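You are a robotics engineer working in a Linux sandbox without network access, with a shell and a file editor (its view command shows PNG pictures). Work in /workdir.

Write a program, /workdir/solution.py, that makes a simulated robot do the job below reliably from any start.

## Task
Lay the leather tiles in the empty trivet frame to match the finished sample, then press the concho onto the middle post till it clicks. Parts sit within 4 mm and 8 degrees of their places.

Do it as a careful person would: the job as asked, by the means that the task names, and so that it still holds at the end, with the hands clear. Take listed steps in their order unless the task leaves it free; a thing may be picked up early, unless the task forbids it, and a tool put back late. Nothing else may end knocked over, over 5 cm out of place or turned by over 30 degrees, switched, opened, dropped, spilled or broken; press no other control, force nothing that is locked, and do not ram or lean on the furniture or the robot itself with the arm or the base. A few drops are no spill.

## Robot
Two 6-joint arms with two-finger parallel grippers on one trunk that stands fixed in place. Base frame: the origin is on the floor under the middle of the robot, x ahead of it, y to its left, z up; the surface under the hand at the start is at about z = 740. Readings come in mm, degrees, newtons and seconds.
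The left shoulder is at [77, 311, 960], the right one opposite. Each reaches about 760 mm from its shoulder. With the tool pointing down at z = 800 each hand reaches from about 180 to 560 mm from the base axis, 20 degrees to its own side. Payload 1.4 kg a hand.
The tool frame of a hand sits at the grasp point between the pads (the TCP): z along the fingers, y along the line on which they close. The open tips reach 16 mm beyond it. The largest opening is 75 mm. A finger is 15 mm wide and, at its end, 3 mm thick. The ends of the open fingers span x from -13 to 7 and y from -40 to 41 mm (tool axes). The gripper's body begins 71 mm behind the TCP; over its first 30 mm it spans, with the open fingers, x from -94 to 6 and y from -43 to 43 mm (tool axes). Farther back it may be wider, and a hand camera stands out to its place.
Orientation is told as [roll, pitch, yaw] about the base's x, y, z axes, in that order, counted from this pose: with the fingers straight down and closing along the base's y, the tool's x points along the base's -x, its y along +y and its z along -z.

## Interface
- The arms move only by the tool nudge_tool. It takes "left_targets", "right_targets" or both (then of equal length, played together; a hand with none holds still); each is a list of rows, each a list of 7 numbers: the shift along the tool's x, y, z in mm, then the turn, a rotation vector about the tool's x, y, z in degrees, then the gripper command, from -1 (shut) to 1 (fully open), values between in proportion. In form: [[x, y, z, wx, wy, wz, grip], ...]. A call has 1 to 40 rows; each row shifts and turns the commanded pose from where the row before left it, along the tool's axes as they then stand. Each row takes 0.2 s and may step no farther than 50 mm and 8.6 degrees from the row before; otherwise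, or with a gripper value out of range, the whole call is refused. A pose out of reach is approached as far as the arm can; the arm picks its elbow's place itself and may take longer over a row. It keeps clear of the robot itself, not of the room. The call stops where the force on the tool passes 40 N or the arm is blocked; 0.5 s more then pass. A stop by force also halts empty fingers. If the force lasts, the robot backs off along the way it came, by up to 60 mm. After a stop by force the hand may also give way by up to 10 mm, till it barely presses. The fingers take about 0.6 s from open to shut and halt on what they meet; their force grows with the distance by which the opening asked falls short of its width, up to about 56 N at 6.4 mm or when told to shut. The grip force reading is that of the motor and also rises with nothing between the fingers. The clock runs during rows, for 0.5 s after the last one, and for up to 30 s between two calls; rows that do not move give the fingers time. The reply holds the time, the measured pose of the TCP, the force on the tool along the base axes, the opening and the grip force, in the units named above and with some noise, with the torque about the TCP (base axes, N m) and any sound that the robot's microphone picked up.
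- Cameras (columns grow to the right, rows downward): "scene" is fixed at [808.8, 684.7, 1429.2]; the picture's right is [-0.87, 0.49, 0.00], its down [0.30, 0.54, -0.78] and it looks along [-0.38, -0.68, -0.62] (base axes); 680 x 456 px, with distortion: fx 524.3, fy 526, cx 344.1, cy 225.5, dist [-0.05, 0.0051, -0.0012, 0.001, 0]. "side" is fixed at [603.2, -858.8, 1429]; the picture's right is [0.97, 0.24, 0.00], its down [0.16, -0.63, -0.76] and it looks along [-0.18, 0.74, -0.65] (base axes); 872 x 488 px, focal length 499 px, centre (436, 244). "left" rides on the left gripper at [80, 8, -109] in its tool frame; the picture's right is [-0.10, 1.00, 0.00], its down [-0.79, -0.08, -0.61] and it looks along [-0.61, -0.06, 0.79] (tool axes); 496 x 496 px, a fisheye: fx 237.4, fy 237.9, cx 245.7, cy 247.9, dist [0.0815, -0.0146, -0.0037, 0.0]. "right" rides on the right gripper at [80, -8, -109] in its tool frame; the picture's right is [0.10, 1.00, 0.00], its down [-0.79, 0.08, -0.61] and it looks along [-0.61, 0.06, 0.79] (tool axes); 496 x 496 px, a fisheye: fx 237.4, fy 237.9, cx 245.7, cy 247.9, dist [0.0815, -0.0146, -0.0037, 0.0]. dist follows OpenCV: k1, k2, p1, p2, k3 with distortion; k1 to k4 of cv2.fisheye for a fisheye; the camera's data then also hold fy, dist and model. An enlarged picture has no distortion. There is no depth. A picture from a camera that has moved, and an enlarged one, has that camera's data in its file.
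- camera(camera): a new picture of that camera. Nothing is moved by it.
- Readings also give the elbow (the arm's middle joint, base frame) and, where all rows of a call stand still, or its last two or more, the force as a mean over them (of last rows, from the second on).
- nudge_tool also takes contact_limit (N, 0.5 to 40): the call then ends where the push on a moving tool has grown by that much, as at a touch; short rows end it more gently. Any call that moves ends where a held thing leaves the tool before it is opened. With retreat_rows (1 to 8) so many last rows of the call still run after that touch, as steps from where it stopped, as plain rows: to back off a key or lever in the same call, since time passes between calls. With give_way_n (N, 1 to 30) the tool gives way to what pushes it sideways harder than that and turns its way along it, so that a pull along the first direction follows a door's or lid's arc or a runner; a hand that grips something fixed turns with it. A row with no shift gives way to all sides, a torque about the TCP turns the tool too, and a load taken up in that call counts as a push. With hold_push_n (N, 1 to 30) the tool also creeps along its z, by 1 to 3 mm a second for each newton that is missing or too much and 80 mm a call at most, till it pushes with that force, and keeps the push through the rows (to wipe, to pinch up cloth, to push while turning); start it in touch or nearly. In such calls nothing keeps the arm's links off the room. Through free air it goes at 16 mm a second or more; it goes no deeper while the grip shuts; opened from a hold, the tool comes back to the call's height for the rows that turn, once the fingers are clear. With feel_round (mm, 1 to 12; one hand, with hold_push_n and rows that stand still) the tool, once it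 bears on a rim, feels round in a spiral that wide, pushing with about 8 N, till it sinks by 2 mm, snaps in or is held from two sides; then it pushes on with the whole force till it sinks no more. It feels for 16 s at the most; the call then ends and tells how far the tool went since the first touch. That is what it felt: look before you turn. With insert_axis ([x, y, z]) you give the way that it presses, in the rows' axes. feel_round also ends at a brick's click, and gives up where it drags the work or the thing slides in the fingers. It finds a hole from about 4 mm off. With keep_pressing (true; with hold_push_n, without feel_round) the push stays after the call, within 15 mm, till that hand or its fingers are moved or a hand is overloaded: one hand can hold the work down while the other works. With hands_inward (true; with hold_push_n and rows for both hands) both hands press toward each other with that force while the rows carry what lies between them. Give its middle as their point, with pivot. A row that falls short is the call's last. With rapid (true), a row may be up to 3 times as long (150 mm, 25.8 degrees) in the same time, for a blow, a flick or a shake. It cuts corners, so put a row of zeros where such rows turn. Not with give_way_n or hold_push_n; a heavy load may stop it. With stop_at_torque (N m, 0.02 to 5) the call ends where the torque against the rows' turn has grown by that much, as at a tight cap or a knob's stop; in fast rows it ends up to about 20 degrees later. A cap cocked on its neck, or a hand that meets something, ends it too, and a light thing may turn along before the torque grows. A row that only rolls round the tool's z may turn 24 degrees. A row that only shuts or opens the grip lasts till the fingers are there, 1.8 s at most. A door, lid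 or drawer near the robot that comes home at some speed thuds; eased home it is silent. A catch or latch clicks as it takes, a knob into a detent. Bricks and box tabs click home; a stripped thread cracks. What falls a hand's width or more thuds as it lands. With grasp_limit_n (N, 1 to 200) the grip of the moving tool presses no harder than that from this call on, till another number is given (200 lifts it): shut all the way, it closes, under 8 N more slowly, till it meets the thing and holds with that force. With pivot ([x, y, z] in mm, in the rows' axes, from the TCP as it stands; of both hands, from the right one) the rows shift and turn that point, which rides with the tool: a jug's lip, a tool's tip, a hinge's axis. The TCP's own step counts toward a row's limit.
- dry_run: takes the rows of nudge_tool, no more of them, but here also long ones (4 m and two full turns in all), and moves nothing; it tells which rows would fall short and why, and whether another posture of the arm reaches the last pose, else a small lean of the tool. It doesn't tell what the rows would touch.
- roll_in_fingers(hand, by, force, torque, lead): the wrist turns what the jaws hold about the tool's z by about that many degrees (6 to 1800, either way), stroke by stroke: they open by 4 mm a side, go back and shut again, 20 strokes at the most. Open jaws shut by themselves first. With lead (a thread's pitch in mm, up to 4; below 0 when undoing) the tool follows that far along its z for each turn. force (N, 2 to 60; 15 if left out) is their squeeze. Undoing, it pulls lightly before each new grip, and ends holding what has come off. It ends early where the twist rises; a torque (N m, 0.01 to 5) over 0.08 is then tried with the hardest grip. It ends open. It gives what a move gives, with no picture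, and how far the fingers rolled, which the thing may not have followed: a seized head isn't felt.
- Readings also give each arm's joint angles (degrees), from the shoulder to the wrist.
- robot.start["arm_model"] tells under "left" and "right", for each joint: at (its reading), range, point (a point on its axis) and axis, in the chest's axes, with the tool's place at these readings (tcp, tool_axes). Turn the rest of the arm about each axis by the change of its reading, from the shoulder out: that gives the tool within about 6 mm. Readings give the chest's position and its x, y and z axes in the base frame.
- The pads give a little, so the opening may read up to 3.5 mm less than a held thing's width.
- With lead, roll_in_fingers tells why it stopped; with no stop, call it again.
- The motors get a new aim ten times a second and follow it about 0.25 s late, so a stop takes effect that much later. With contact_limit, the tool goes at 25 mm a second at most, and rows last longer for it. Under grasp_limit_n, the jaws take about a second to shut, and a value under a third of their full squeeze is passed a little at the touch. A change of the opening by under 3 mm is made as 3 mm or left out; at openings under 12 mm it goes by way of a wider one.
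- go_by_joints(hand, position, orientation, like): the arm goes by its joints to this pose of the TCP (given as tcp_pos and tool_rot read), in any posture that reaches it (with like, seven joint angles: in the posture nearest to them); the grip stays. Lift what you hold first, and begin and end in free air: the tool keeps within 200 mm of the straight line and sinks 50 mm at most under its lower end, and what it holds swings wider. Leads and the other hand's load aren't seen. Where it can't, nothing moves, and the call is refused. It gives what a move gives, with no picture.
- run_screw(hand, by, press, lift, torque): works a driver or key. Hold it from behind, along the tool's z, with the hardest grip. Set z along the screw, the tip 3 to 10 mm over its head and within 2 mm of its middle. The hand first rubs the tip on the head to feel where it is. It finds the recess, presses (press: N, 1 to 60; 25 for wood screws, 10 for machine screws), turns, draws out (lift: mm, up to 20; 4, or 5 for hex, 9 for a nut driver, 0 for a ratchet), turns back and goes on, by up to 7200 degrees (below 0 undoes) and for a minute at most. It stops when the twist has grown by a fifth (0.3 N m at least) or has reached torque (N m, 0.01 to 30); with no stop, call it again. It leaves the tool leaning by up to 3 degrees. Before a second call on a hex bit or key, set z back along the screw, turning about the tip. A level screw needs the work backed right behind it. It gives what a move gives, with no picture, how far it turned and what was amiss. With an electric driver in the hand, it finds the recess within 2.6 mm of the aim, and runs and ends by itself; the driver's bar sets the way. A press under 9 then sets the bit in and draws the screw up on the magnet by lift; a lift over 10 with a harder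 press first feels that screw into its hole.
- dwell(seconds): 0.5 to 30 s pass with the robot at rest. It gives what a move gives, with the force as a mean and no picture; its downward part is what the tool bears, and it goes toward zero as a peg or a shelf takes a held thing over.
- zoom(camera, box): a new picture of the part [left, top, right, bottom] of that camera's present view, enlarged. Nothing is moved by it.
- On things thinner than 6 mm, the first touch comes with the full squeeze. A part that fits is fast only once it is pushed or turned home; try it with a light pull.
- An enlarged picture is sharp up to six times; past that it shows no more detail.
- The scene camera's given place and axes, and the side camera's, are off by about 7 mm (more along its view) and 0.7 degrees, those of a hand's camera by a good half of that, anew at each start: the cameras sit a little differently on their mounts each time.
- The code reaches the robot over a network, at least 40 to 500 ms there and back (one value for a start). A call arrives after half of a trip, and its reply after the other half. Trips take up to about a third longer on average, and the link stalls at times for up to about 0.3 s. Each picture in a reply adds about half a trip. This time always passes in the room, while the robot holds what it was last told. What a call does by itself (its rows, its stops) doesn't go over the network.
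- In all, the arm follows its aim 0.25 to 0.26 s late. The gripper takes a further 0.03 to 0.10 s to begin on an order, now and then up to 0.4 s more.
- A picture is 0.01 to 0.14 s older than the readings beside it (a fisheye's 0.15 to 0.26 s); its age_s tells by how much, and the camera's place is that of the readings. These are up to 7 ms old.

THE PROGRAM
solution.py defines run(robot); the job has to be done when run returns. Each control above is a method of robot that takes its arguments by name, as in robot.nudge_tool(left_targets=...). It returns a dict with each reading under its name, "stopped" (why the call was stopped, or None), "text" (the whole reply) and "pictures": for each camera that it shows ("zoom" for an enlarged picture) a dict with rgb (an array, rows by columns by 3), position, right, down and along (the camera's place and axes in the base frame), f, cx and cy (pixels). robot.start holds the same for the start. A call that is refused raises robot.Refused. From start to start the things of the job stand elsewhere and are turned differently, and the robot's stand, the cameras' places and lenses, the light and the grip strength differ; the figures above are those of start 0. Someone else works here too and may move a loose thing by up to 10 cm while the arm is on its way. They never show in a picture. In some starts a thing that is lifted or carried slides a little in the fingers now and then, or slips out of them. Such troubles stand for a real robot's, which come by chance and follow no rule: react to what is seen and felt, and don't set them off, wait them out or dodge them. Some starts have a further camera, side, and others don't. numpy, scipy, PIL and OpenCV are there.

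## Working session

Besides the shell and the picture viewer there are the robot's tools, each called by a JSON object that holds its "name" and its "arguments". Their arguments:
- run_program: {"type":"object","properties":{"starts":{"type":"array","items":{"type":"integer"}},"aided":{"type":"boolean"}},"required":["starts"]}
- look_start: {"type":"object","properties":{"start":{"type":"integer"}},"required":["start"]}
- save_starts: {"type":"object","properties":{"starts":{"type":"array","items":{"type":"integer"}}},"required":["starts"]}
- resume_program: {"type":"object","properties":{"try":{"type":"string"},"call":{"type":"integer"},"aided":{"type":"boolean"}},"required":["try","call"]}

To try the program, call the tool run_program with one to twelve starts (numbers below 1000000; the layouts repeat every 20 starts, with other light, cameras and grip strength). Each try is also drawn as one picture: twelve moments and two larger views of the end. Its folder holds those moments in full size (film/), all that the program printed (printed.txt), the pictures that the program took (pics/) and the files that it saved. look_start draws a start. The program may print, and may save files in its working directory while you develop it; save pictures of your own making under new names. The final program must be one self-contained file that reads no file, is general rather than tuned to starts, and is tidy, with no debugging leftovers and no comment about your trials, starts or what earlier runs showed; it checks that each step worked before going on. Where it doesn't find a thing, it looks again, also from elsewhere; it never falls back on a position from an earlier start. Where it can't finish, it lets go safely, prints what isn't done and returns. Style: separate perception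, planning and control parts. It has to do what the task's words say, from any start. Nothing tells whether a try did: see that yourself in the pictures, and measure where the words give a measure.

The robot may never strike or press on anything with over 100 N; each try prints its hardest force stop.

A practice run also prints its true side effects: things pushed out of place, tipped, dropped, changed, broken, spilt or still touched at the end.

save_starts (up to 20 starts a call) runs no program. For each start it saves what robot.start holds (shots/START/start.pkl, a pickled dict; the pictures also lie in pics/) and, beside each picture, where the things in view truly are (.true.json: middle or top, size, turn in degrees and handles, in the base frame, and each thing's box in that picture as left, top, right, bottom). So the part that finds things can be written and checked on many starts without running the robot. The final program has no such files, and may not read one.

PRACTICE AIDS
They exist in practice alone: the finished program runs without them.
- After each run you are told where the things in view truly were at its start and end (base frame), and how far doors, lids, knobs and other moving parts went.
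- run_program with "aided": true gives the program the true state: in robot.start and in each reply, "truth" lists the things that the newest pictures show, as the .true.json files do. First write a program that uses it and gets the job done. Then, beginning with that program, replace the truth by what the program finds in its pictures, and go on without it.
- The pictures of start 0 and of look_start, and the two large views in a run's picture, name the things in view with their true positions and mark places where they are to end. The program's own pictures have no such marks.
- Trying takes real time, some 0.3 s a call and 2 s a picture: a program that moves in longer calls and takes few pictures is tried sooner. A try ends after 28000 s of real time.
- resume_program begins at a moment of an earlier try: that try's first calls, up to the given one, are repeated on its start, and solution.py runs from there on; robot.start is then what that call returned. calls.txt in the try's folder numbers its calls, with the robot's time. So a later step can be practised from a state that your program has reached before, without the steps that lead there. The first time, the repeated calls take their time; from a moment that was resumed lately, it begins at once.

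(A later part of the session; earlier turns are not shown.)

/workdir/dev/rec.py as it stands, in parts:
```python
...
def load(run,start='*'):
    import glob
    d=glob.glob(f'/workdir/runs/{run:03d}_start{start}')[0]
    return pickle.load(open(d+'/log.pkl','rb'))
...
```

```bash
cd /workdir && cat src/30_perception.py
```

```text
# ======================================================================================
# Perception
# ======================================================================================

class Picture:
    """A camera picture with the pose that its camera is believed to have had."""

    def __init__(self, data, camera_pose, joints=None):
        self.rgb = np.ascontiguousarray(data['rgb'], np.uint8)
        self.pose, self.joints = camera_pose, joints
        self.focal = np.array([data['f'], data.get('fy', data['f'])])
        self.centre = np.array([data['cx'], data['cy']]) - 0.5
        self.fisheye = data['dist'] if data.get('model') == 'fisheye' else None

    def grey(self):
        return self.rgb.astype(np.float32) @ np.float32([0.35, 0.5, 0.15])

    def tones(self):
        """Each pixel's brightness and its yellowness, which tells pale wood from the rim in any light."""
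        colours = cv2.GaussianBlur(self.rgb.astype(np.float32), (0, 0), 1.3)
        return np.dstack([cv2.GaussianBlur(self.grey(), (0, 0), 0.7),
                          np.log(colours + 8) @ np.float32([-0.5, 1, -0.5])])

    def pixels(self, points):
        """Where points, given in the camera's axes, show."""
        side, depth = points[..., :2], points[..., 2]
        if self.fisheye is None:
            scale = 1 / np.maximum(depth, 1e-3)
        else:
            radius = np.hypot(side[..., 0], side[..., 1]) + 1e-9
            angle = np.arctan2(radius, depth)
            scale = angle * np.polyval([*self.fisheye[::-1], 1], angle ** 2) / radius
        return self.centre + self.focal * side * scale[..., None]

    def rays(self, pixels):
        """The lines of sight, in the camera's axes, of pixels of an enlarged picture."""
        return at_height((pixels - self.centre) / self.focal, 1.0)

    def inside(self, pixels, border=2):
        size = np.array(self.rgb.shape[1::-1])
        return ((pixels >= border) & (pixels <= size - 1 - border)).all(-1)

    def sample(self, pixels, image=None):
        pixels = np.clip(pixels, -10, 10000).astype(np.float32)
        return cv2.remap(self.rgb if image is None else image, pixels[..., 0], pixels[..., 1],
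                         cv2.INTER_CUBIC, borderMode=cv2.BORDER_REPLICATE)

    def top_view(self, plane, low, high, step, image=None):
        """The picture redrawn on a patch of a pose's xy plane (rows: x), and what of it is seen."""
        local = (inverse(self.pose) @ plane).astype(np.float32)
        xs, ys = (np.arange(a, b, step, dtype=np.float32) for a, b in zip(low, high))
        points = xs[:, None, None] * local[:3, 0] + ys[None, :, None] * local[:3, 1] + local[:3, 3]
        pixels = self.pixels(points)
        return self.sample(pixels, image), self.inside(pixels)

    def footprint(self, plane, reach):
        """The bounds of what an enlarged picture shows of a plane within reach of its origin."""
        corners = (square(0.5) + 0.5) * self.rgb.shape[1::-1]
        points, _ = meet(inverse(plane) @ self.pose, self.rays(corners))
        return np.maximum(points[:, :2].min(0), -reach), np.minimum(points[:, :2].max(0), reach)


def meet(camera, rays, height=0.0):
    """Where the rays of a camera meet a level plane, and their slopes (run per unit of rise)."""
    directions = rays @ camera[:3, :3].T
    slopes = directions / np.minimum(directions[:, 2:], -0.05)
    return camera[:3, 3] + slopes * np.reshape(height - camera[2, 3], (-1, 1)), slopes


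def line_gradients(points, slopes, normals):
    """How the distances of met points from lines change as the thing with the lines moves."""
    lever = np.column_stack([normals, -(normals * slopes[:, :2]).sum(1)])
    return -np.hstack([lever, np.cross(points, lever) * np.pi / 180])


@dataclass
class Stitches:
    """Lines of sight to stitches (camera axes), their thread (+1 light, -1 dark), their ground."""
    rays: np.ndarray
    thread: np.ndarray
    ground: np.ndarray

    def __getitem__(self, which):
        return Stitches(self.rays[which], self.thread[which], self.ground[which])

    def __len__(self):
        return len(self.thread)


def find_stitches(picture, plane, reach):
    """Finds small light and dark dashes near a plane, within reach of its origin."""
    step = 0.25
    low, high = picture.footprint(plane, reach)
    if (high - low).min() < 10:
        return Stitches(np.zeros((0, 3)), np.zeros(0), np.zeros((0, 3)))
    view, seen = picture.top_view(plane, low, high, step, np.log(picture.grey() + 15) * 85 - 228)
    view = cv2.GaussianBlur(view, (0, 0), 1.2)
    ground = cv2.medianBlur(np.clip(view, 0, 255).astype(np.uint8), 17).astype(np.float32)
    relief = view - cv2.GaussianBlur(ground, (0, 0), 1.5)
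    seen = cv2.erode(seen.astype(np.uint8), np.ones((17, 17)), borderValue=0) > 0
    ring = np.rint(7 * WAYS).astype(int)
    patch = np.array(list(itertools.product(range(-5, 6), repeat=2)))
    patch = patch[np.hypot(*patch.T) < 5.6]
    spots, threads = [], []
    for thread in (1, -1):
        signal = relief * thread
        smooth = cv2.GaussianBlur(signal, (0, 0), 1.3)
        peaks = np.argwhere((smooth >= cv2.dilate(smooth, np.ones((9, 9)))) & (smooth > 4) & seen)
        drop = (thread * (view[tuple(peaks.T)] - view[tuple((peaks[:, None] + ring).T)])).min(0)
        clear = drop > np.maximum(0.3 * signal[tuple(peaks.T)], 4)
        peaks, drop = peaks[clear], drop[clear]
        if len(peaks):
            strongest = [drop[near].max() for near in cKDTree(peaks).query_ball_point(peaks, 32)]
            peaks = peaks[drop > 0.35 * np.array(strongest)]
        weights = signal[tuple((peaks[:, None] + patch).T)].T
        weights = np.maximum(weights - 0.5 * signal[tuple(peaks.T)][:, None], 0)
        spots.append(peaks + weights @ patch / weights.sum(1)[:, None])
        threads.append(np.full(len(peaks), thread))
    rays = carry(inverse(picture.pose) @ plane, at_height(low + step * np.vstack(spots)))
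    grounds = np.zeros((0, 3))
    if len(rays):
        beside = rays[:, None] + at_height(ring * step) @ plane[:3, :3].T @ picture.pose[:3, :3]
        grounds = np.median(picture.sample(picture.pixels(beside)), axis=1)
    return Stitches(rays / np.linalg.norm(rays, axis=1)[:, None], np.concatenate(threads), grounds)


def seam_offsets(shape, camera, rays):
    """For a camera in a tile's axes: the rays' offsets from the seam, gradients, corner distances."""
    points, slopes = meet(camera, rays)
    offsets = shape.beyond(points, shape.seam)
    ranked = np.sort(offsets, axis=1)
    gradients = line_gradients(points, slopes, shape.normals[offsets.argmax(1)])
    return ranked[:, -1], gradients, -ranked[:, -2]


def fit_tile(shape, guess, camera, stitches, scales=(2, 1, 0.5, 0.25, 0.12, 0.08, 0.08)):
    """Fits a tile's seam to stitches in all six degrees of freedom. Returns it and its stitches."""
    rays, place = stitches.rays, guess
    trust = np.diag([0, 0, 0, 1.5e-4, 1.5e-4, 0])       # seen head-on, a tile hardly shows its tilt
    for scale in scales:
        offsets, gradients, corner = seam_offsets(shape, inverse(place) @ camera, rays)
        weights = (stitches.thread == shape.thread) / (1 + (offsets / scale) ** 2) ** 2
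        weights = weights * np.where(corner > 1.5, 1, 0.3 * (scale > 0.3))
        damping = np.diag([0.01, 0.01, 0.03, 0.01, 0.01, 0.002]) * scale ** 2
        weighted = gradients.T * weights
        place = place @ motion(-np.linalg.solve(weighted @ gradients + damping + trust,
                                                weighted @ offsets + trust @ between(guess, place)))
    local = inverse(place) @ camera
    offsets, _, corner = seam_offsets(shape, local, rays)
    own = (np.abs(offsets) < np.where(corner > 1.5, 0.22, 0.6)) & (stitches.thread == shape.thread)
    sides = shape.beyond(meet(local, rays[own])[0], shape.seam).argmax(1)
    counts = np.bincount(sides, minlength=len(shape.normals))
    quality = own.sum() / shape.stitches if counts.min() >= 2 and local[2, 3] > 20 else 0.0
    colour = colour_of(shape, stitches.ground[own]) if quality else ''
    return Part(shape, place, colour, quality), own


def colour_of(shape, grounds):
    if shape is not DIAMOND:
        return ''
    red, green, blue = np.median(grounds, axis=0)
    return 'red' if red > 0.6 * green + 0.4 * blue + 0.08 * red else 'teal'


def first_guesses(shape, points):
    """Places and turns of a shape, in the plane, that suit a loop of points best."""
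    yaws = np.arange(0, shape.symmetry, 7.5)
    sides = np.degrees(np.arctan2(shape.normals[:, 1], shape.normals[:, 0]))
    guesses = []
    for yaw in yaws:
        normals = headings(sides + yaw)
        reach = points @ normals.T
        extent = np.sort(reach, axis=0)[-3]
        *centre, radius = np.linalg.lstsq(at_height(normals, 1.0), extent, rcond=None)[0]
        misfit = np.abs((reach - normals @ centre).max(1) - radius)
        guesses.append((np.minimum(misfit, 2.5).mean() + 0.2 * abs(radius - shape.seam),
                        centre, yaw, radius / shape.seam))
    return sorted(guesses, key=lambda guess: guess[0])[:2]


def find_tiles(stitches, camera, height):
    """Finds all tiles whose stitches are seen, lying roughly level at about this height."""
    points, _ = meet(camera, stitches.rays, height)
    tiles, free = [], np.ones(len(points), bool)
    for link, thread in itertools.product((5.2, 9.0), (1, -1)):
        chosen = np.flatnonzero(free & (stitches.thread == thread))
        if len(chosen) < 15:
            continue
        tree = cKDTree(points[chosen])
        _, labels = connected_components(tree.sparse_distance_matrix(tree, link), directed=False)
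        for label in np.flatnonzero(np.bincount(labels) >= 15):
            loop = points[chosen[labels == label], :2]
            if np.ptp(loop, axis=0).max() > 95:
                continue
            near = np.flatnonzero(free & (np.hypot(*(points[:, :2] - loop.mean(0)).T) < 50))
            fits = []
            for shape in (shape for shape in SHAPES if shape.thread == thread):
                for misfit, centre, yaw, size in first_guesses(shape, loop):
                    if misfit < 2.2 and 0.7 < size < 1.4:
                        spot = camera[:3, 3] + ([*centre, height] - camera[:3, 3]) / size
                        scales = (2, 2, 1.5, 1, 1, 0.5, 0.5, 0.25, 0.15, 0.1, 0.1)
                        fits.append(fit_tile(shape, upright(*spot, yaw), camera, stitches[near],
                                             scales))
            fits = [fit for fit in fits if fit[0].quality > 0.6 and tilt_of(fit[0].pose) < 42]
            if fits:
                tile, own = max(fits, key=lambda fit: fit[0].quality - tilt_of(fit[0].pose) / 300)
                tiles.append(tile)
                free[near[own]] = False
    return tiles


def match_tile(picture, shape, guess):
    """Measures a tile that is close to a guessed pose; its quality is 0 if it isn't there."""
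    stitches = find_stitches(picture, guess, 55)
    fits = [fit_tile(shape, guess, picture.pose, stitches)[0]]
    if fits[0].quality < 0.6:
        fits += find_tiles(stitches, picture.pose, guess[2, 3])
    fits = [fit.placed(fit.pose_near(guess)) for fit in fits
            if fit.shape is shape and np.linalg.norm((fit.pose - guess)[:3, 3]) < 12]
    return max(fits, key=lambda fit: fit.quality, default=Part(shape, guess))


def fit_patch(shape, unlike, centre, flank, step):
    """Lays a shape's outline round a patch, near a pixel of a map of how unlike it things are.

    The sides that face the camera show too, and widen the patch by the flank. Returns how well
    the outline fits, its pixel, its yaw, and some pixels well within it.
    """
    offsets = centre + np.array(list(itertools.product(range(-30, 31, 2), repeat=2)))
    fits = []
    for yaw in range(0, shape.symmetry, 2):
        rotation = turn([0, 0, -yaw])[:2, :2]
        outline, normals = shape.outline @ rotation, shape.normals @ rotation
        along = np.linspace(np.roll(outline, 1, 0), outline, 14)[2:-2]
        edge = along + flank * (normals @ flank > 0)[:, None]
        inner, outer, within = (np.rint(points.reshape(-1, 2) / step).astype(int) for points in (
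            edge - 1.4 * normals, edge + 1.4 * normals, np.linspace(0.2 * along, 0.8 * along, 9)))
        rise = np.subtract(*(unlike[tuple((ring + offsets[:, None]).T)] for ring in (outer, inner)))
        score = (np.tanh(np.maximum(rise / 0.025, -0.5)) + 0.1 * np.minimum(rise, 0.2)).mean(0)
        pixel = offsets[score.argmax()]
        fits.append((score.max(), pixel, yaw, tuple((pixel + within).T)))
    return max(fits, key=lambda fit: fit[0])


def find_overturned(picture, plane, reach, shapes, faintest=0.016):
    """Finds a tile with its cork side up in a plane: a tan, blotchy patch of the right outline."""
    step, window, margin = 0.7, np.ones((15, 15)), 130
    low, high = picture.footprint(plane, reach)
    if not shapes or low.max() > -10 or high.min() < 10:
        return []
    low = low - margin * step
    view, seen = picture.top_view(plane, low, high + margin * step, step)
    view = cv2.GaussianBlur(np.log(view.astype(np.float32) + 8), (0, 0), 1.0)
    hues = view - 0.85 * view.mean(2, keepdims=True)
    red, green, blue = cv2.split(view)
    tan = seen & (abs(red - green - 0.27) < 0.13) & (green - blue > 0.25) & (green > 3.8)
    plain = cv2.erode(tan.astype(np.uint8), window) * (
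        cv2.morphologyEx(green, cv2.MORPH_GRADIENT, window) < 0.32)
    blotches = cv2.morphologyEx(green, cv2.MORPH_BLACKHAT, np.ones((7, 7)))
    blotchy = cv2.GaussianBlur(np.minimum(blotches, 0.03) * plain, (0, 0), 5)
    blotchy -= cv2.blur(blotchy, (71, 71))
    peaks = (blotchy >= cv2.dilate(blotchy, np.ones((41, 41)))) & (blotchy > 0.004)
    peaks = np.argwhere(peaks[margin:-margin, margin:-margin]) + margin
    seeds = [np.rint(-low / step).astype(int), *peaks[np.argsort(-blotchy[tuple(peaks.T)])[:7]]]
    camera, tiles = (inverse(plane) @ picture.pose)[:3, 3], []
    for seed, shape in itertools.product(seeds, shapes):
        cork = hues[seed[0] - 5:seed[0] + 6, seed[1] - 5:seed[1] + 6].mean((0, 1))
        unlike = np.where(seen, np.linalg.norm(hues - cork, axis=2), 0)
        flank = np.clip(CORK_THICKNESS * (camera[:2] - low - step * seed) / camera[2], -15, 15)
        quality, pixel, yaw, within = fit_patch(shape, unlike, seed, flank, step)
        if (quality > 0.85 and np.percentile(blotches[within], 75) > faintest
                and np.ptp(np.percentile(green[within], [3, 97])) < 0.6):
            tiles.append(Part(shape, plane @ upright(*low + step * pixel, 0, yaw), CORK, quality))
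    return sorted(tiles, key=lambda tile: -tile.quality)[:1]


def settled(tile, camera, height):
    """A tile moved along its line of sight, of which its distance is least sure, to lie level."""
    spot, _ = meet(camera, carry(inverse(camera), [tile.pose[:3, 3]]), height)
    return tile.placed(upright(*spot[0], yaw_of(tile.pose)))


def hidden_by(tile, camera, rays):
    """Which of a camera's rays pass through a tile, or close by it."""
    local = inverse(tile.pose) @ camera
    gaps = [tile.shape.beyond(meet(local, rays, depth)[0], tile.shape.edge).max(1)
            for depth in np.linspace(0, -tile.shape.thickness, 4)]
    return np.min(gaps, axis=0) < 2.5


def read_sample(stitches, camera, raised):
    """Finds the pattern that some raised tiles belong to. Returns its pose and its tiles' colours."""
    slots = pattern()
    for tile, slot in itertools.product(raised, (slots[0], slots[1], slots[8], slots[12])):
        for place in tile.symmetries() if tile.shape is slot.shape else ():
            centre = place @ inverse(slot.pose)
            centre = centre @ upright(0, 0, 0, -90 * round(yaw_of(centre) / 90))
            fits = [fit_tile(other.shape, centre @ other.pose, camera, stitches)[0] for other in slots]
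            found = [fit.quality > 0.45 and apart(fit.pose, centre @ other.pose) < 8
                     for fit, other in zip(fits, slots)]
            if all(found[:8]) and sum(found[8:]) >= 5:
                return centre, [fit.colour for fit in fits]
    return None


def spot_frame(picture):
    """Looks for a dark square rim with pale wood on both sides. Returns a score and its pose."""
    step, reach = 2.0, 380.0
    ahead = picture.pose[:3, 3] + 150 * picture.pose[:3, 2]
    best = (-np.inf, None)
    for yaw in np.arange(-45, 45, 3.0):
        plane = upright(*ahead[:2], LOOSE_TOP + FRAME_RISE + RIM_TOP, yaw)
        view, seen = picture.top_view(plane, [-reach] * 2, [reach] * 2, step, picture.grey())
        view = np.where(seen & (view > 8), np.log(np.maximum(view, 0) + 15), 0).astype(np.float32)
        sides = []
        for axis, sign in itertools.product((0, 1), (1, -1)):
            bands = cv2.blur(view, (64, 3) if axis == 0 else (3, 64))
            inner, rim, outer = (np.roll(bands, -sign * round(radius / step), axis)
                                 for radius in (66, 84, 106))
            sides.append(np.minimum(inner, outer) - np.where(rim > 2.5, rim, 10))
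        score = np.sort(sides, axis=0)[:2].mean(0)
        row, column = np.unravel_index(score.argmax(), score.shape)
        if score.max() > best[0]:
            best = (score.max(), plane @ shift(row * step - reach, column * step - reach, -RIM_TOP))
    return best


def rim_lines(camera):
    """The rim's edges that stand against pale wood from here: normal, radius, height, rounding."""
    lines = []
    for normal in SQUARE.normals:
        out = camera[:2, 3] @ normal
        if out < RIM_OUTER - 3:
            lines.append((*normal, RIM_OUTER - RIM_ROUNDING, RIM_TOP - RIM_ROUNDING, RIM_ROUNDING))
        elif out > RIM_OUTER + 15:
            lines.append((*normal, RIM_OUTER, RIM_FOOT, 0))
        if out > RIM_INNER + 3:
            lines.append((*-normal, -RIM_INNER - RIM_ROUNDING, RIM_TOP - RIM_ROUNDING, RIM_ROUNDING))
        elif out < RIM_INNER - 15:
            lines.append((*-normal, -RIM_INNER, -TILE_THICKNESS, 0))
    return np.array(lines)


def trace_rim(picture, camera, reach, covers):
    """Finds points of the rim's edges near where they are due. Returns their lines and rays."""
    lines = rim_lines(camera)
    along = np.tile(np.arange(-70, 71, 2.0), len(lines))
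    lines = np.repeat(lines, len(along) // len(lines), axis=0)
    normals = at_height(lines[:, :2])
    tangents = np.cross([0, 0, 1], normals)
    due = at_height(normals * (lines[:, 2] + lines[:, 4])[:, None] + tangents * along[:, None],
                    lines[:, 3] + 0.5 * lines[:, 4])
    step, wide = 0.2, 25
    across = step * np.arange(-round(reach / step) - wide, round(reach / step) + wide + 1)
    points = due[:, None] + normals[:, None] * across[:, None]
    pixels = [picture.pixels(carry(inverse(camera), points + side * tangents[:, None]))
              for side in (-0.6, 0, 0.6)]
    profile = np.mean([picture.sample(strip, picture.tones) for strip in pixels], axis=0)
    rim, dark, pale, wood = (profile[:, wide + k:len(across) - wide + k] for k in (-wide, -2, 2, wide))
    rise, borders = (pale - dark)[..., 0], (wood - rim)[..., 1] > 0.04
    index, peak = np.arange(len(due)), (rise * borders)[:, 1:-1].argmax(1) + 1
    before, top, after = (rise[index, peak + k] for k in (-1, 0, 1))
    offset = step * (after - before) / np.maximum(4 * top - 2 * (before + after), 1e-6)
    rays = carry(inverse(camera), due + normals * (across[peak + wide] + offset)[:, None])
    good = (top >= np.maximum(before, after)) & (top > 3 + 0.05 * pale[index, peak, 0])
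    good &= borders[index, peak] & picture.inside(pixels[1]).all(1)
    for tile in covers:
        good &= ~hidden_by(tile, camera, rays)
    return lines[good], rays[good]


def rim_offsets(camera, lines, rays):
    points, slopes = meet(camera, rays, lines[:, 3])
    run = (slopes[:, :2] * lines[:, :2]).sum(1)
    offsets = (points[:, :2] * lines[:, :2]).sum(1) - lines[:, 2] - lines[:, 4] * np.hypot(1, run)
    return offsets, line_gradients(points, slopes, lines[:, :2]), np.hypot(1, run)


@dataclass
class FrameFit:
    """The frame's pose, the laid tiles' poses in it, and how many points bear each side out."""
    pose: np.ndarray
    places: list
    sides: np.ndarray
    stitches: int


def fit_frame(picture, guess, stitches, laid, others, doubt=3.0):
    """Fits the frame, and the tiles that lie flat in it, to a picture; other tiles may cover it."""
    frame, places = guess, [tile.pose for tile in laid]
    due = levelled(guess, LOOSE_TOP + FRAME_RISE)
    trust = np.concatenate([np.array([doubt, doubt, 1.5, 0.4, 0.4, doubt / 3]) ** -2.0,
                            np.full(3 * len(laid), 2.0)])
    for tile in others:
        stitches = stitches[~hidden_by(tile, picture.pose, stitches.rays)]
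    for reach in (2 * doubt, 4, 2, 1.2):
        scale = reach / 4
        covers = laid + [tile.placed(inverse(frame) @ tile.pose) for tile in others]
        lines, rays = trace_rim(picture, inverse(frame) @ picture.pose, reach, covers)
        for _ in range(3):
            camera = inverse(frame) @ picture.pose
            system = np.diag(trust)
            pull = trust * np.concatenate([between(due, frame)] + [
                between(tile.pose, place)[[0, 1, 5]] for tile, place in zip(laid, places)])
            offsets, gradients, stretch = rim_offsets(camera, lines, rays)
            weights = np.where(lines[:, 4] > 0, 1, 0.3) / (1 + (offsets / stretch / scale) ** 2) ** 2
            weights = weights / stretch ** 2
            system[:6, :6] += (gradients.T * weights) @ gradients
            pull[:6] += (gradients.T * weights) @ offsets
            fitting = lines[np.abs(offsets) < 0.4 * stretch]
            sewn = 0
            for index, (tile, place) in enumerate(zip(laid, places)):
                offsets, gradients = laid_offsets(tile.placed(place), camera, stitches)
                weights = 1 / scale ** 2 / (1 + (offsets / scale) ** 2) ** 2
                columns = np.r_[0:6, 6 + 3 * index:9 + 3 * index]
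                system[np.ix_(columns, columns)] += (gradients.T * weights) @ gradients
                pull[columns] += (gradients.T * weights) @ offsets
                sewn += np.sum(np.abs(offsets) < 0.2)
            step = -np.linalg.solve(system, pull)
            frame = frame @ motion(step[:6])
            places = [place @ upright(x, y, 0, yaw)
                      for place, (x, y, yaw) in zip(places, step[6:].reshape(-1, 3))]
    sides = ((fitting[:, :2] * fitting[:, 2:3]) @ SQUARE.normals.T > 1).sum(0)
    return FrameFit(frame, places, sides, sewn)


def search_frame(picture, guess, stitches, laid, others, doubt=3.0):
    """Fits the frame from all round a guess, since seams and edges can pass for their neighbours."""
    fits = [fit_frame(picture, guess @ shift(x, y), stitches, laid, others, doubt)
            for x, y in itertools.product(1.8 * doubt * np.array([0, -1, 1]), repeat=2)]
    best = max(fits, key=lambda fit: fit.sides.sum() + fit.stitches)
    return fit_frame(picture, best.pose, stitches, laid, others)


def laid_offsets(tile, camera, stitches):
    """The offsets of a laid tile's stitches, and their gradients for the frame and for the tile."""
    points, slopes = meet(camera, stitches.rays)
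    beyond = tile.shape.beyond(carry(inverse(tile.pose), points), tile.shape.seam)
    ranked = np.sort(beyond, axis=1)
    own = (np.abs(ranked[:, -1]) < 3) & (ranked[:, -2] < -1.5) & (stitches.thread == tile.shape.thread)
    normals = tile.shape.normals[beyond[own].argmax(1)] @ tile.pose[:2, :2].T
    offsets, gradients, _ = seam_offsets(tile.shape, inverse(tile.pose) @ camera, stitches.rays[own])
    return offsets, np.hstack([line_gradients(points[own], slopes[own], normals),
                               gradients[:, [0, 1, 5]]])


def spot_concho(picture, plane, reach):
    """Looks for a grey disc amid wood or leather. Returns a score and its pose."""
    step = 1.0
    low, high = picture.footprint(plane, reach)
    if (high - low).min() < 40:
        return 0.0, plane
    view, seen = picture.top_view(plane, low, high, step)
    red, green, blue = cv2.split(np.log(cv2.blur(view, (3, 3)).astype(np.float32) + 8))
    colourfulness = np.where(seen, np.hypot(blue - red + 0.1, 1.5 * (green - red + 0.04)), np.nan)
    inside, outside = (np.sort([np.roll(colourfulness, offset, (0, 1))
                                for offset in np.rint(WAYS * radius / step).astype(int)], axis=0)
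                       for radius in (7, 17))
    score = np.where(np.isnan(outside[-1]), 0, np.nan_to_num(outside[2] - inside[-4]))
    spot = low + step * np.array(np.unravel_index(score.argmax(), score.shape))
    return score.max(), plane @ shift(*spot)


def fit_concho(picture, guess, doubt):
    """Fits the rings of the concho's border to a picture. Returns the concho."""
    image = cv2.GaussianBlur(np.log(picture.rgb.astype(np.float32) + 15), (0, 0), 1.0)
    spokes = np.tile(headings(np.arange(0, 360, 6)), (len(CONCHO_RINGS), 1))
    radii, heights = np.repeat(CONCHO_RINGS, len(spokes) // len(CONCHO_RINGS), axis=0).T

    def contrast(place, width, offsets=np.zeros((1, 3)), widening=0.0):
        rings = [at_height(spokes * (radii + widening + side)[:, None], heights) + offsets[:, None]
                 for side in (-width, width)]
        inner, outer = (picture.sample(picture.pixels(carry(inverse(picture.pose) @ place, ring)), image)
                        for ring in rings)
        return np.sqrt(np.linalg.norm(outer - inner, axis=-1))

    steps = np.arange(-doubt, doubt + 0.1, 0.35)
    offsets = at_height(list(itertools.product(steps, steps)))
    place = guess @ shift(*offsets[contrast(guess, 0.3, offsets).mean(1).argmax()])
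    sight = (inverse(place) @ picture.pose)[:3, 3]
    ways = np.diag([0.3, 0.3, 0, 2, 2, 0])[:5]
    ways[2, :3] = 2 * sight / np.linalg.norm(sight)
    for width in (0.4, 0.25, 0.15):
        best = minimize(lambda step: -contrast(place @ motion(step @ ways), width).mean(), np.zeros(5),
                        method='Nelder-Mead', options={'initial_simplex': np.eye(6, 5, -1),
                                                       'xatol': 0.03, 'fatol': 1e-4})
        place = place @ motion(best.x @ ways)
    quality = np.mean(contrast(place, 0.15) > 1.15 * contrast(place, 0.15, widening=0.6))
    return Part(CONCHO, place, quality=quality)


def find_fingertip(pictures, inward):
    """The line of sight to a finger's foremost inner corner; inward is +1 if it faces right.

    The pictures show the same dark finger before different grounds.
    """
    red = np.max([picture.rgb[:, ::inward, 0] for picture in pictures], axis=0)
    red = cv2.GaussianBlur(red.astype(np.float32), (0, 0), 1.0)
    dark, light = np.median(red[-60:, 140:220]), np.median(red[:130])
    labels = cv2.connectedComponents((red < 0.6 * dark + 0.4 * light).astype(np.uint8))[1]
    finger = labels == labels[-30, 180]
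    top = finger.any(1).argmax()
    if light < 1.6 * dark or not 40 < top < len(red) - 120:
        return None
    rows, columns = top + np.arange(18, 60), []
    for row in rows:
        edge = np.flatnonzero(finger[row])[-1]
        run = red[row, edge - 5:edge + 7]
        if len(run) < 12 or run[-1] < 1.4 * run[0]:
            return None
        columns.append(edge + 6.5 - np.sum((run - run[0]) / (run[-1] - run[0])))
    line = np.polyfit(rows, columns, 1)
    if np.std(columns - np.polyval(line, rows)) > 0.4 or not 40 < finger[top + 30].sum() < 62:
        return None
    column = np.polyval(line, top)
    corner = [column if inward > 0 else red.shape[1] - 1 - column, top]
    return pictures[0].rays(np.array([corner]))[0]


def mount_from_fingertips(given, rays):
    """The camera's pose on the hand that puts both open fingertips where they were seen."""
    tips = np.array([[TIP_HALF_WIDTH, side * FULL_OPENING / 2, TIP] for side in (-1, 1)])

    def misfit(change):
        points = carry(inverse(given @ motion(change)), tips)
        offsets = (points - rays * points[:, 2:])[:, :2]
        return np.concatenate([offsets.ravel() / 0.1, change[:3] / 5, change[3:] / 0.4])

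    return given @ motion(least_squares(misfit, np.zeros(6)).x)
```

```bash
cd /workdir && python - <<'E'
import json,glob,collections
for s in (0,3,7,14):
    best=None
    for f in glob.glob('shots/%d/**/*.true.json'%s,recursive=True):
        t=json.load(open(f)); t=t if isinstance(t,list) else t.get('things',t)
        if best is None or len(t)>len(best): best=t
    print(s,collections.Counter(x['name'] for x in best))
E
cat dev/devhooks.py | head -120; cat dev/fin.py
```

```text
0 Counter({'leather diamond tile': 8, 'leather triangle tile': 4, 'leather square tile': 4})
3 Counter({'leather diamond tile': 8, 'leather triangle tile': 4, 'leather square tile': 4})
7 Counter({'leather diamond tile': 8, 'leather triangle tile': 4, 'leather square tile': 4})
14 Counter({'leather diamond tile': 8, 'leather triangle tile': 4, 'leather square tile': 4})
import pickle, traceback, time, numpy as np, cv2, sys, builtins
from rec import Rec
def instrument(G, robot, out):
    """Logs what the program believes (dev only)."""
    Job=G['Job']; f=lambda a,n=1:' '.join(f'%.{n}f'%v for v in np.ravel(a))
    def log(*a): out.append('[%d] '%(len(robot.log)-1)+' '.join(map(str,a)))
    G['_log']=log
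    def patch(cls,name,before=None,after=None):
        if not hasattr(cls,name): return
        o=getattr(cls,name)
        def g(self,*a,**k):
            if before: before(self,*a,**k)
            r=o(self,*a,**k)
            if after: after(self,r,*a,**k)
            return r
        setattr(cls,name,g)
    Scout=G['Scout']; B=G['between']; inv=G['inverse']
    pitch=lambda g:round(np.degrees(np.arcsin(-(g.pose[:3,0]@[0,0,1]))))
    def sl(s,m): return 'TUMBLE' if getattr(m,'ways',None) else 'RELAY' if m.slot is None else 'C' if m.slot is s.bench.seat else s.bench.slots.index(m.slot)
    patch(Job,'take',lambda s,h,m,*a:log('TAKE',h.side,m.part.shape.name,m.part.colour,f(m.place[:3,3],0),'pitch',pitch(m.grip),'slot',sl(s,m),'cost %.0f'%m.cost),
          lambda s,r,h,m,*a:log('  held w',h.width,'of',m.grip.width,'F',h.reply[h.side+'_finger_force']))
    patch(Scout,'see_again',None,lambda s,r,h,t,p:log('  tile',f(r[:3,3]),'tilt %.1f q %.2f'%(G['tilt_of'](r),t.quality),'d',f(B(p,r)),'tips',f((inv(r)@h.tool@G['shift'](z=16))[:3,3])))
    def b(s,h,*a): s._h=h.held.pose
    patch(Scout,'see_held',b,lambda s,r,h,*a:np.abs(B(s._h,h.held.pose)).max()>0.4 and log('  hold change' if np.abs(B(s._h,h.held.pose)[:3]).max()<3.5 and np.abs(B(s._h,h.held.pose)[3:]).max()<4 else 'NOTE slid',f(B(s._h,h.held.pose))))
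    patch(Job,'let_go',lambda s,h:h.held is not None and log('  pinch %.1f'%-(inv(h.held.pose)@G['shift'](z=16))[2,3]))
    def b2(s,h,*a): s._f=s.bench.frame.pose
    patch(Scout,'take_frame',b2,lambda s,r,h,p,fit:log('  frame',f(fit.pose[:3,3]),'d',f(B(s._f,fit.pose)),fit.sides,fit.stitches))
    def b3(s,h,goal,*a,**k): G['_g']=goal
    def a3(s,r,h,goal,*a,**k): G['_g']=None
    patch(Job,'steer',b3,a3)
    patch(Scout,'see_over_frame',None,lambda s,r,h:G.get('_g') is not None and log(' steer z %.1f miss'%G['_g'][2,3],f(B(G['_g'],r)),'lag',f(h.lag[:3]),'aim-read',f((h.aim-h.read)[:3,3]),'F',f(h.reply[h.side+'_contact_force'],0)))
    patch(Job,'lay',lambda s,h,slot:None,lambda s,r,h,slot:log('LAID',f(B(slot.pose,s.bench.laid[slot].pose_near(slot.pose))[[0,1,5]])))
    patch(Scout,'survey',None,lambda s,r,*a,**k:log('SURVEY' if s.surveys<2 else 'NOTE survey',len(s.bench.loose),f(s.pair.arms[0].errors),'|',f(s.pair.arms[1].errors)))
    patch(Scout,'find_sample',None,lambda s,r:log('SAMPLE',f(s.bench.sample[:3,3]),[x.colour for x in s.bench.slots[:8]],'loose',len(s.bench.loose)))
    patch(Scout,'see_concho',None,lambda s,r,h,g,*a:log('  concho',f(r.pose[:3,3])+' tilt %.1f q %.2f d '%(G['tilt_of'](r.pose),r.quality)+f(B(g,r.pose))))
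    patch(Scout,'find_concho',None,lambda s,r:r and log('  found concho',f(s.bench.concho.pose[:3,3])))
    patch(Scout,'see_released',None,lambda s,r,h,p:log('PRESS result' if r.shape is G['CONCHO'] else '  released',f(B(p.pose,r.pose)),'q %.2f'%r.quality))
    patch(G['Hand'],'push',None,lambda s,r,d,*a:log('PRESS' if 'heard' in s.reply else '  push','%.1f'%d,s.reply[s.side+'_contact_force'],s.reply.get('heard','')))
    patch(Job,'straighten',lambda s,slot:log('NOTE straighten',s.bench.slots.index(slot),f((s.bench.laid[slot].pose-slot.pose)[:2,3])))
    patch(Scout,'see_laid',None,lambda s,r,h,t:log('  laid',h.side,f([(t.pose-k.pose)[:2,3] for k,v in s.bench.laid.items() if v is t]),'tips',f((h.tool@G['shift'](z=16))[:3,3]-r),'F',f(h.reply[h.side+'_contact_force'],0)))
    patch(Job,'draw_out',lambda s,t,w:log('NOTE draw_out',t.shape.name,t.colour,f(t.pose[:3,3]),'way',f(w)))
    patch(Job,'roll_over',None,lambda s,r,h,p,q:log('NOTE rolled',f(p[-1][:3,3]),'overturned',len(s.bench.overturned()),'lacking',len(s.bench.lacking())))
    def ins(s,r):
        e=np.array([B(k.pose,t.pose_near(k.pose))[[0,1,5]] for k,t in s.bench.laid.items()]+[[0,0,0]])
        log('NOTE inspect laid',len(s.bench.laid),'worst %.1f mm %.1f deg'%(np.hypot(*e[:,:2].T).max(),np.abs(e[:,2]).max()),'loose',len(s.bench.loose),'strays',[(t.shape.name,f((inv(s.bench.frame.pose)@t.pose)[:3,3]),round(G['tilt_of'](t.pose))) for t in s.bench.loose if s.bench.is_on_frame(t.pose,30)])
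    patch(Scout,'inspect_frame',None,ins)
    if isinstance(robot,Rec):
        for name in ('lay_next_tile','try_concho'):
            patch(Job,name,lambda s,*a,name=name,**k:save_ckpt(G,robot,(s,name,a),'ckpt_%d.pkl'%(len(robot.log)-1+G.get('_base',0))))
    si=G['Setback'].__init__
    def init(self,*a):
        si(self,*a); log('SETBACK',*a)
        if sum('SETBACK' in o for o in out)>G.get('_MAX',99): raise Done('too many setbacks')
    G['Setback'].__init__=init
    def pr(*a):
        e=sys.exc_info()[1]
        if e is not None and not isinstance(e,(G['Setback'],Done)): builtins.print(traceback.format_exc()[-700:]); log('SETBACK EXC',repr(e))
        elif e is None: builtins.print(*a)
    G['print']=pr
    ji=Job.__init__
    def jinit(self,*a): ji(self,*a); G['_job']=self
    Job.__init__=jinit
def _names(G): return {k:v for k,v in G.items() if (isinstance(v,type) and v.__module__==G['__name__']) or isinstance(v,G['Shape'])}
def save_ckpt(G,robot,obj,fn):
    ids={id(v):k for k,v in _names(G).items()}; ids[id(robot)]='robot'; ids[id(robot.Refused)]='Refused'
    class P(pickle.Pickler):
        def persistent_id(s,o): return ids.get(id(o))
    P(open(fn,'wb')).dump(obj)
def load_ckpt(G,robot,fn):
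    class U(pickle.Unpickler):
        def persistent_load(s,k): return robot if k=='robot' else robot.Refused if k=='Refused' else G[k]
    return U(open(fn,'rb')).load()
def wrap(G):
    inner=G['run']
    def run(robot):
        robot=Rec(robot); out=[]
        instrument(G,robot,out); t0=time.time()
        try:
            if G.get('_RESUME'):
                R=G['_RESUME']; d,n=R if isinstance(R,tuple) else R[min(R,key=lambda c:abs(c-robot.start['clock']))]; G['_base']=n; job,name,args=load_ckpt(G,robot,f'/workdir/runs/{d}/ckpt_{n}.pkl'); G['_job']=job
                G['_resume'](job,name,args)
            else: inner(robot)
        except Done as e: print(e)
        except BaseException: print(traceback.format_exc()[-1500:])
        finally:
            robot.done(); open('trace.txt','w').write('\n'.join(out)+'\n'); print('calls',len(robot.log),'real %.0f s'%(time.time()-t0))
    return run
class Done(BaseException): pass
class Replay:
    """Feeds a logged run back to the program."""
    class Refused(Exception): pass
    def __init__(s,L,until=None):
        s.L=L; s.log=[L[0]]; s.start=s._full(L[0]['r']); s.until=until or len(L)-1
    def _full(s,r):
        r=dict(r)
        if r.get('pictures'): r['pictures']={k:{**p,'rgb':cv2.imdecode(p['rgb'],1)} for k,p in r['pictures'].items()}
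        return r
    def __getattr__(s,name):
        def call(**kw):
            if len(s.log)>s.until: raise Done('end')
            l=s.L[len(s.log)]
            if l['name']!=name: raise Done(f'diverged at {len(s.log)}: {name} for {l["name"]}')
            s.log.append(l); return s._full(l['r'])
        return call
def replay(G,L,until=None,show=True):
    robot=Replay(L,until); out=[]; instrument(G,robot,out); G['_robot']=robot
    try: G['run'](robot)
    except Done as e: out.append(str(e))
    finally:
        if show: print('\n'.join(out))
    return G['_job']
"""fin.py RUN...: true final errors from the truth in the logs (aided) or result text"""
import sys,glob,re; sys.path.insert(0,'/workdir/dev')
from core import *
def errors(things):
    C=np.array([t[1] for t in things]); c=np.array([min((375,425,475),key=lambda x:abs(x-C[:,0].mean())),round((C[:,1].mean()+5)/10)*10-5])
    out=[]
    for name,p,yaw in things:
        sh=[x for x in SHAPES if x.name in name][0]
        T=upright(*(np.array(p[:2])-c),0,yaw+{DIAMOND:0,SQUARE:45,TRIANGLE:180}[sh])@shift(-1.95 if sh is TRIANGLE else 0); t=Part(sh,T)
        sl=min((s for s in pattern() if s.shape is sh),key=lambda s:apart(s.pose,T)); m=between(sl.pose,t.pose_near(sl.pose))
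        out.append((np.hypot(*m[:2]),abs(m[5]),p[2]-762,sh.name[0],m[0]))
    return out
def things(l): return [(t['name'],t['centre'],t['yaw']) for t in l['r'].get('truth',[]) if 'tile' in t['name']]
if __name__=='__main__':
  for run in sys.argv[1:]:
    for d in sorted(glob.glob(f'/workdir/runs/{int(run):03d}_start*')):
        L=pickle.load(open(d+'/log.pkl','rb')); T=open(d+'/trace.txt').read()
        m=re.search(r'\[(\d+)\] TAKE \w+ (square|triangle)',T)
        if not m: continue
        known={}
        E=errors(things(max(L[-8:],key=lambda l:len(things(l)))))
        C=np.mean([t[1] for t in things(max(L[-8:],key=lambda l:len(things(l))))],0)
        S=[t for t in things(L[int(m[1])]) if 'diamond' in t[0] and np.hypot(*(np.array(t[1])-C)[:2])<60]
        S=errors(S) if len(S)==8 else [(np.nan,)]
        print(d.split('/')[-1],'star',np.sort([e[0] for e in S])[-2:].round(1),'end',len(E),['%s%.1f'%(e[3],e[0]) for e in sorted(E)[-2:]],'deg %.1f'%max(e[1] for e in E),'z',max(abs(e[2]) for e in E))
#break
```

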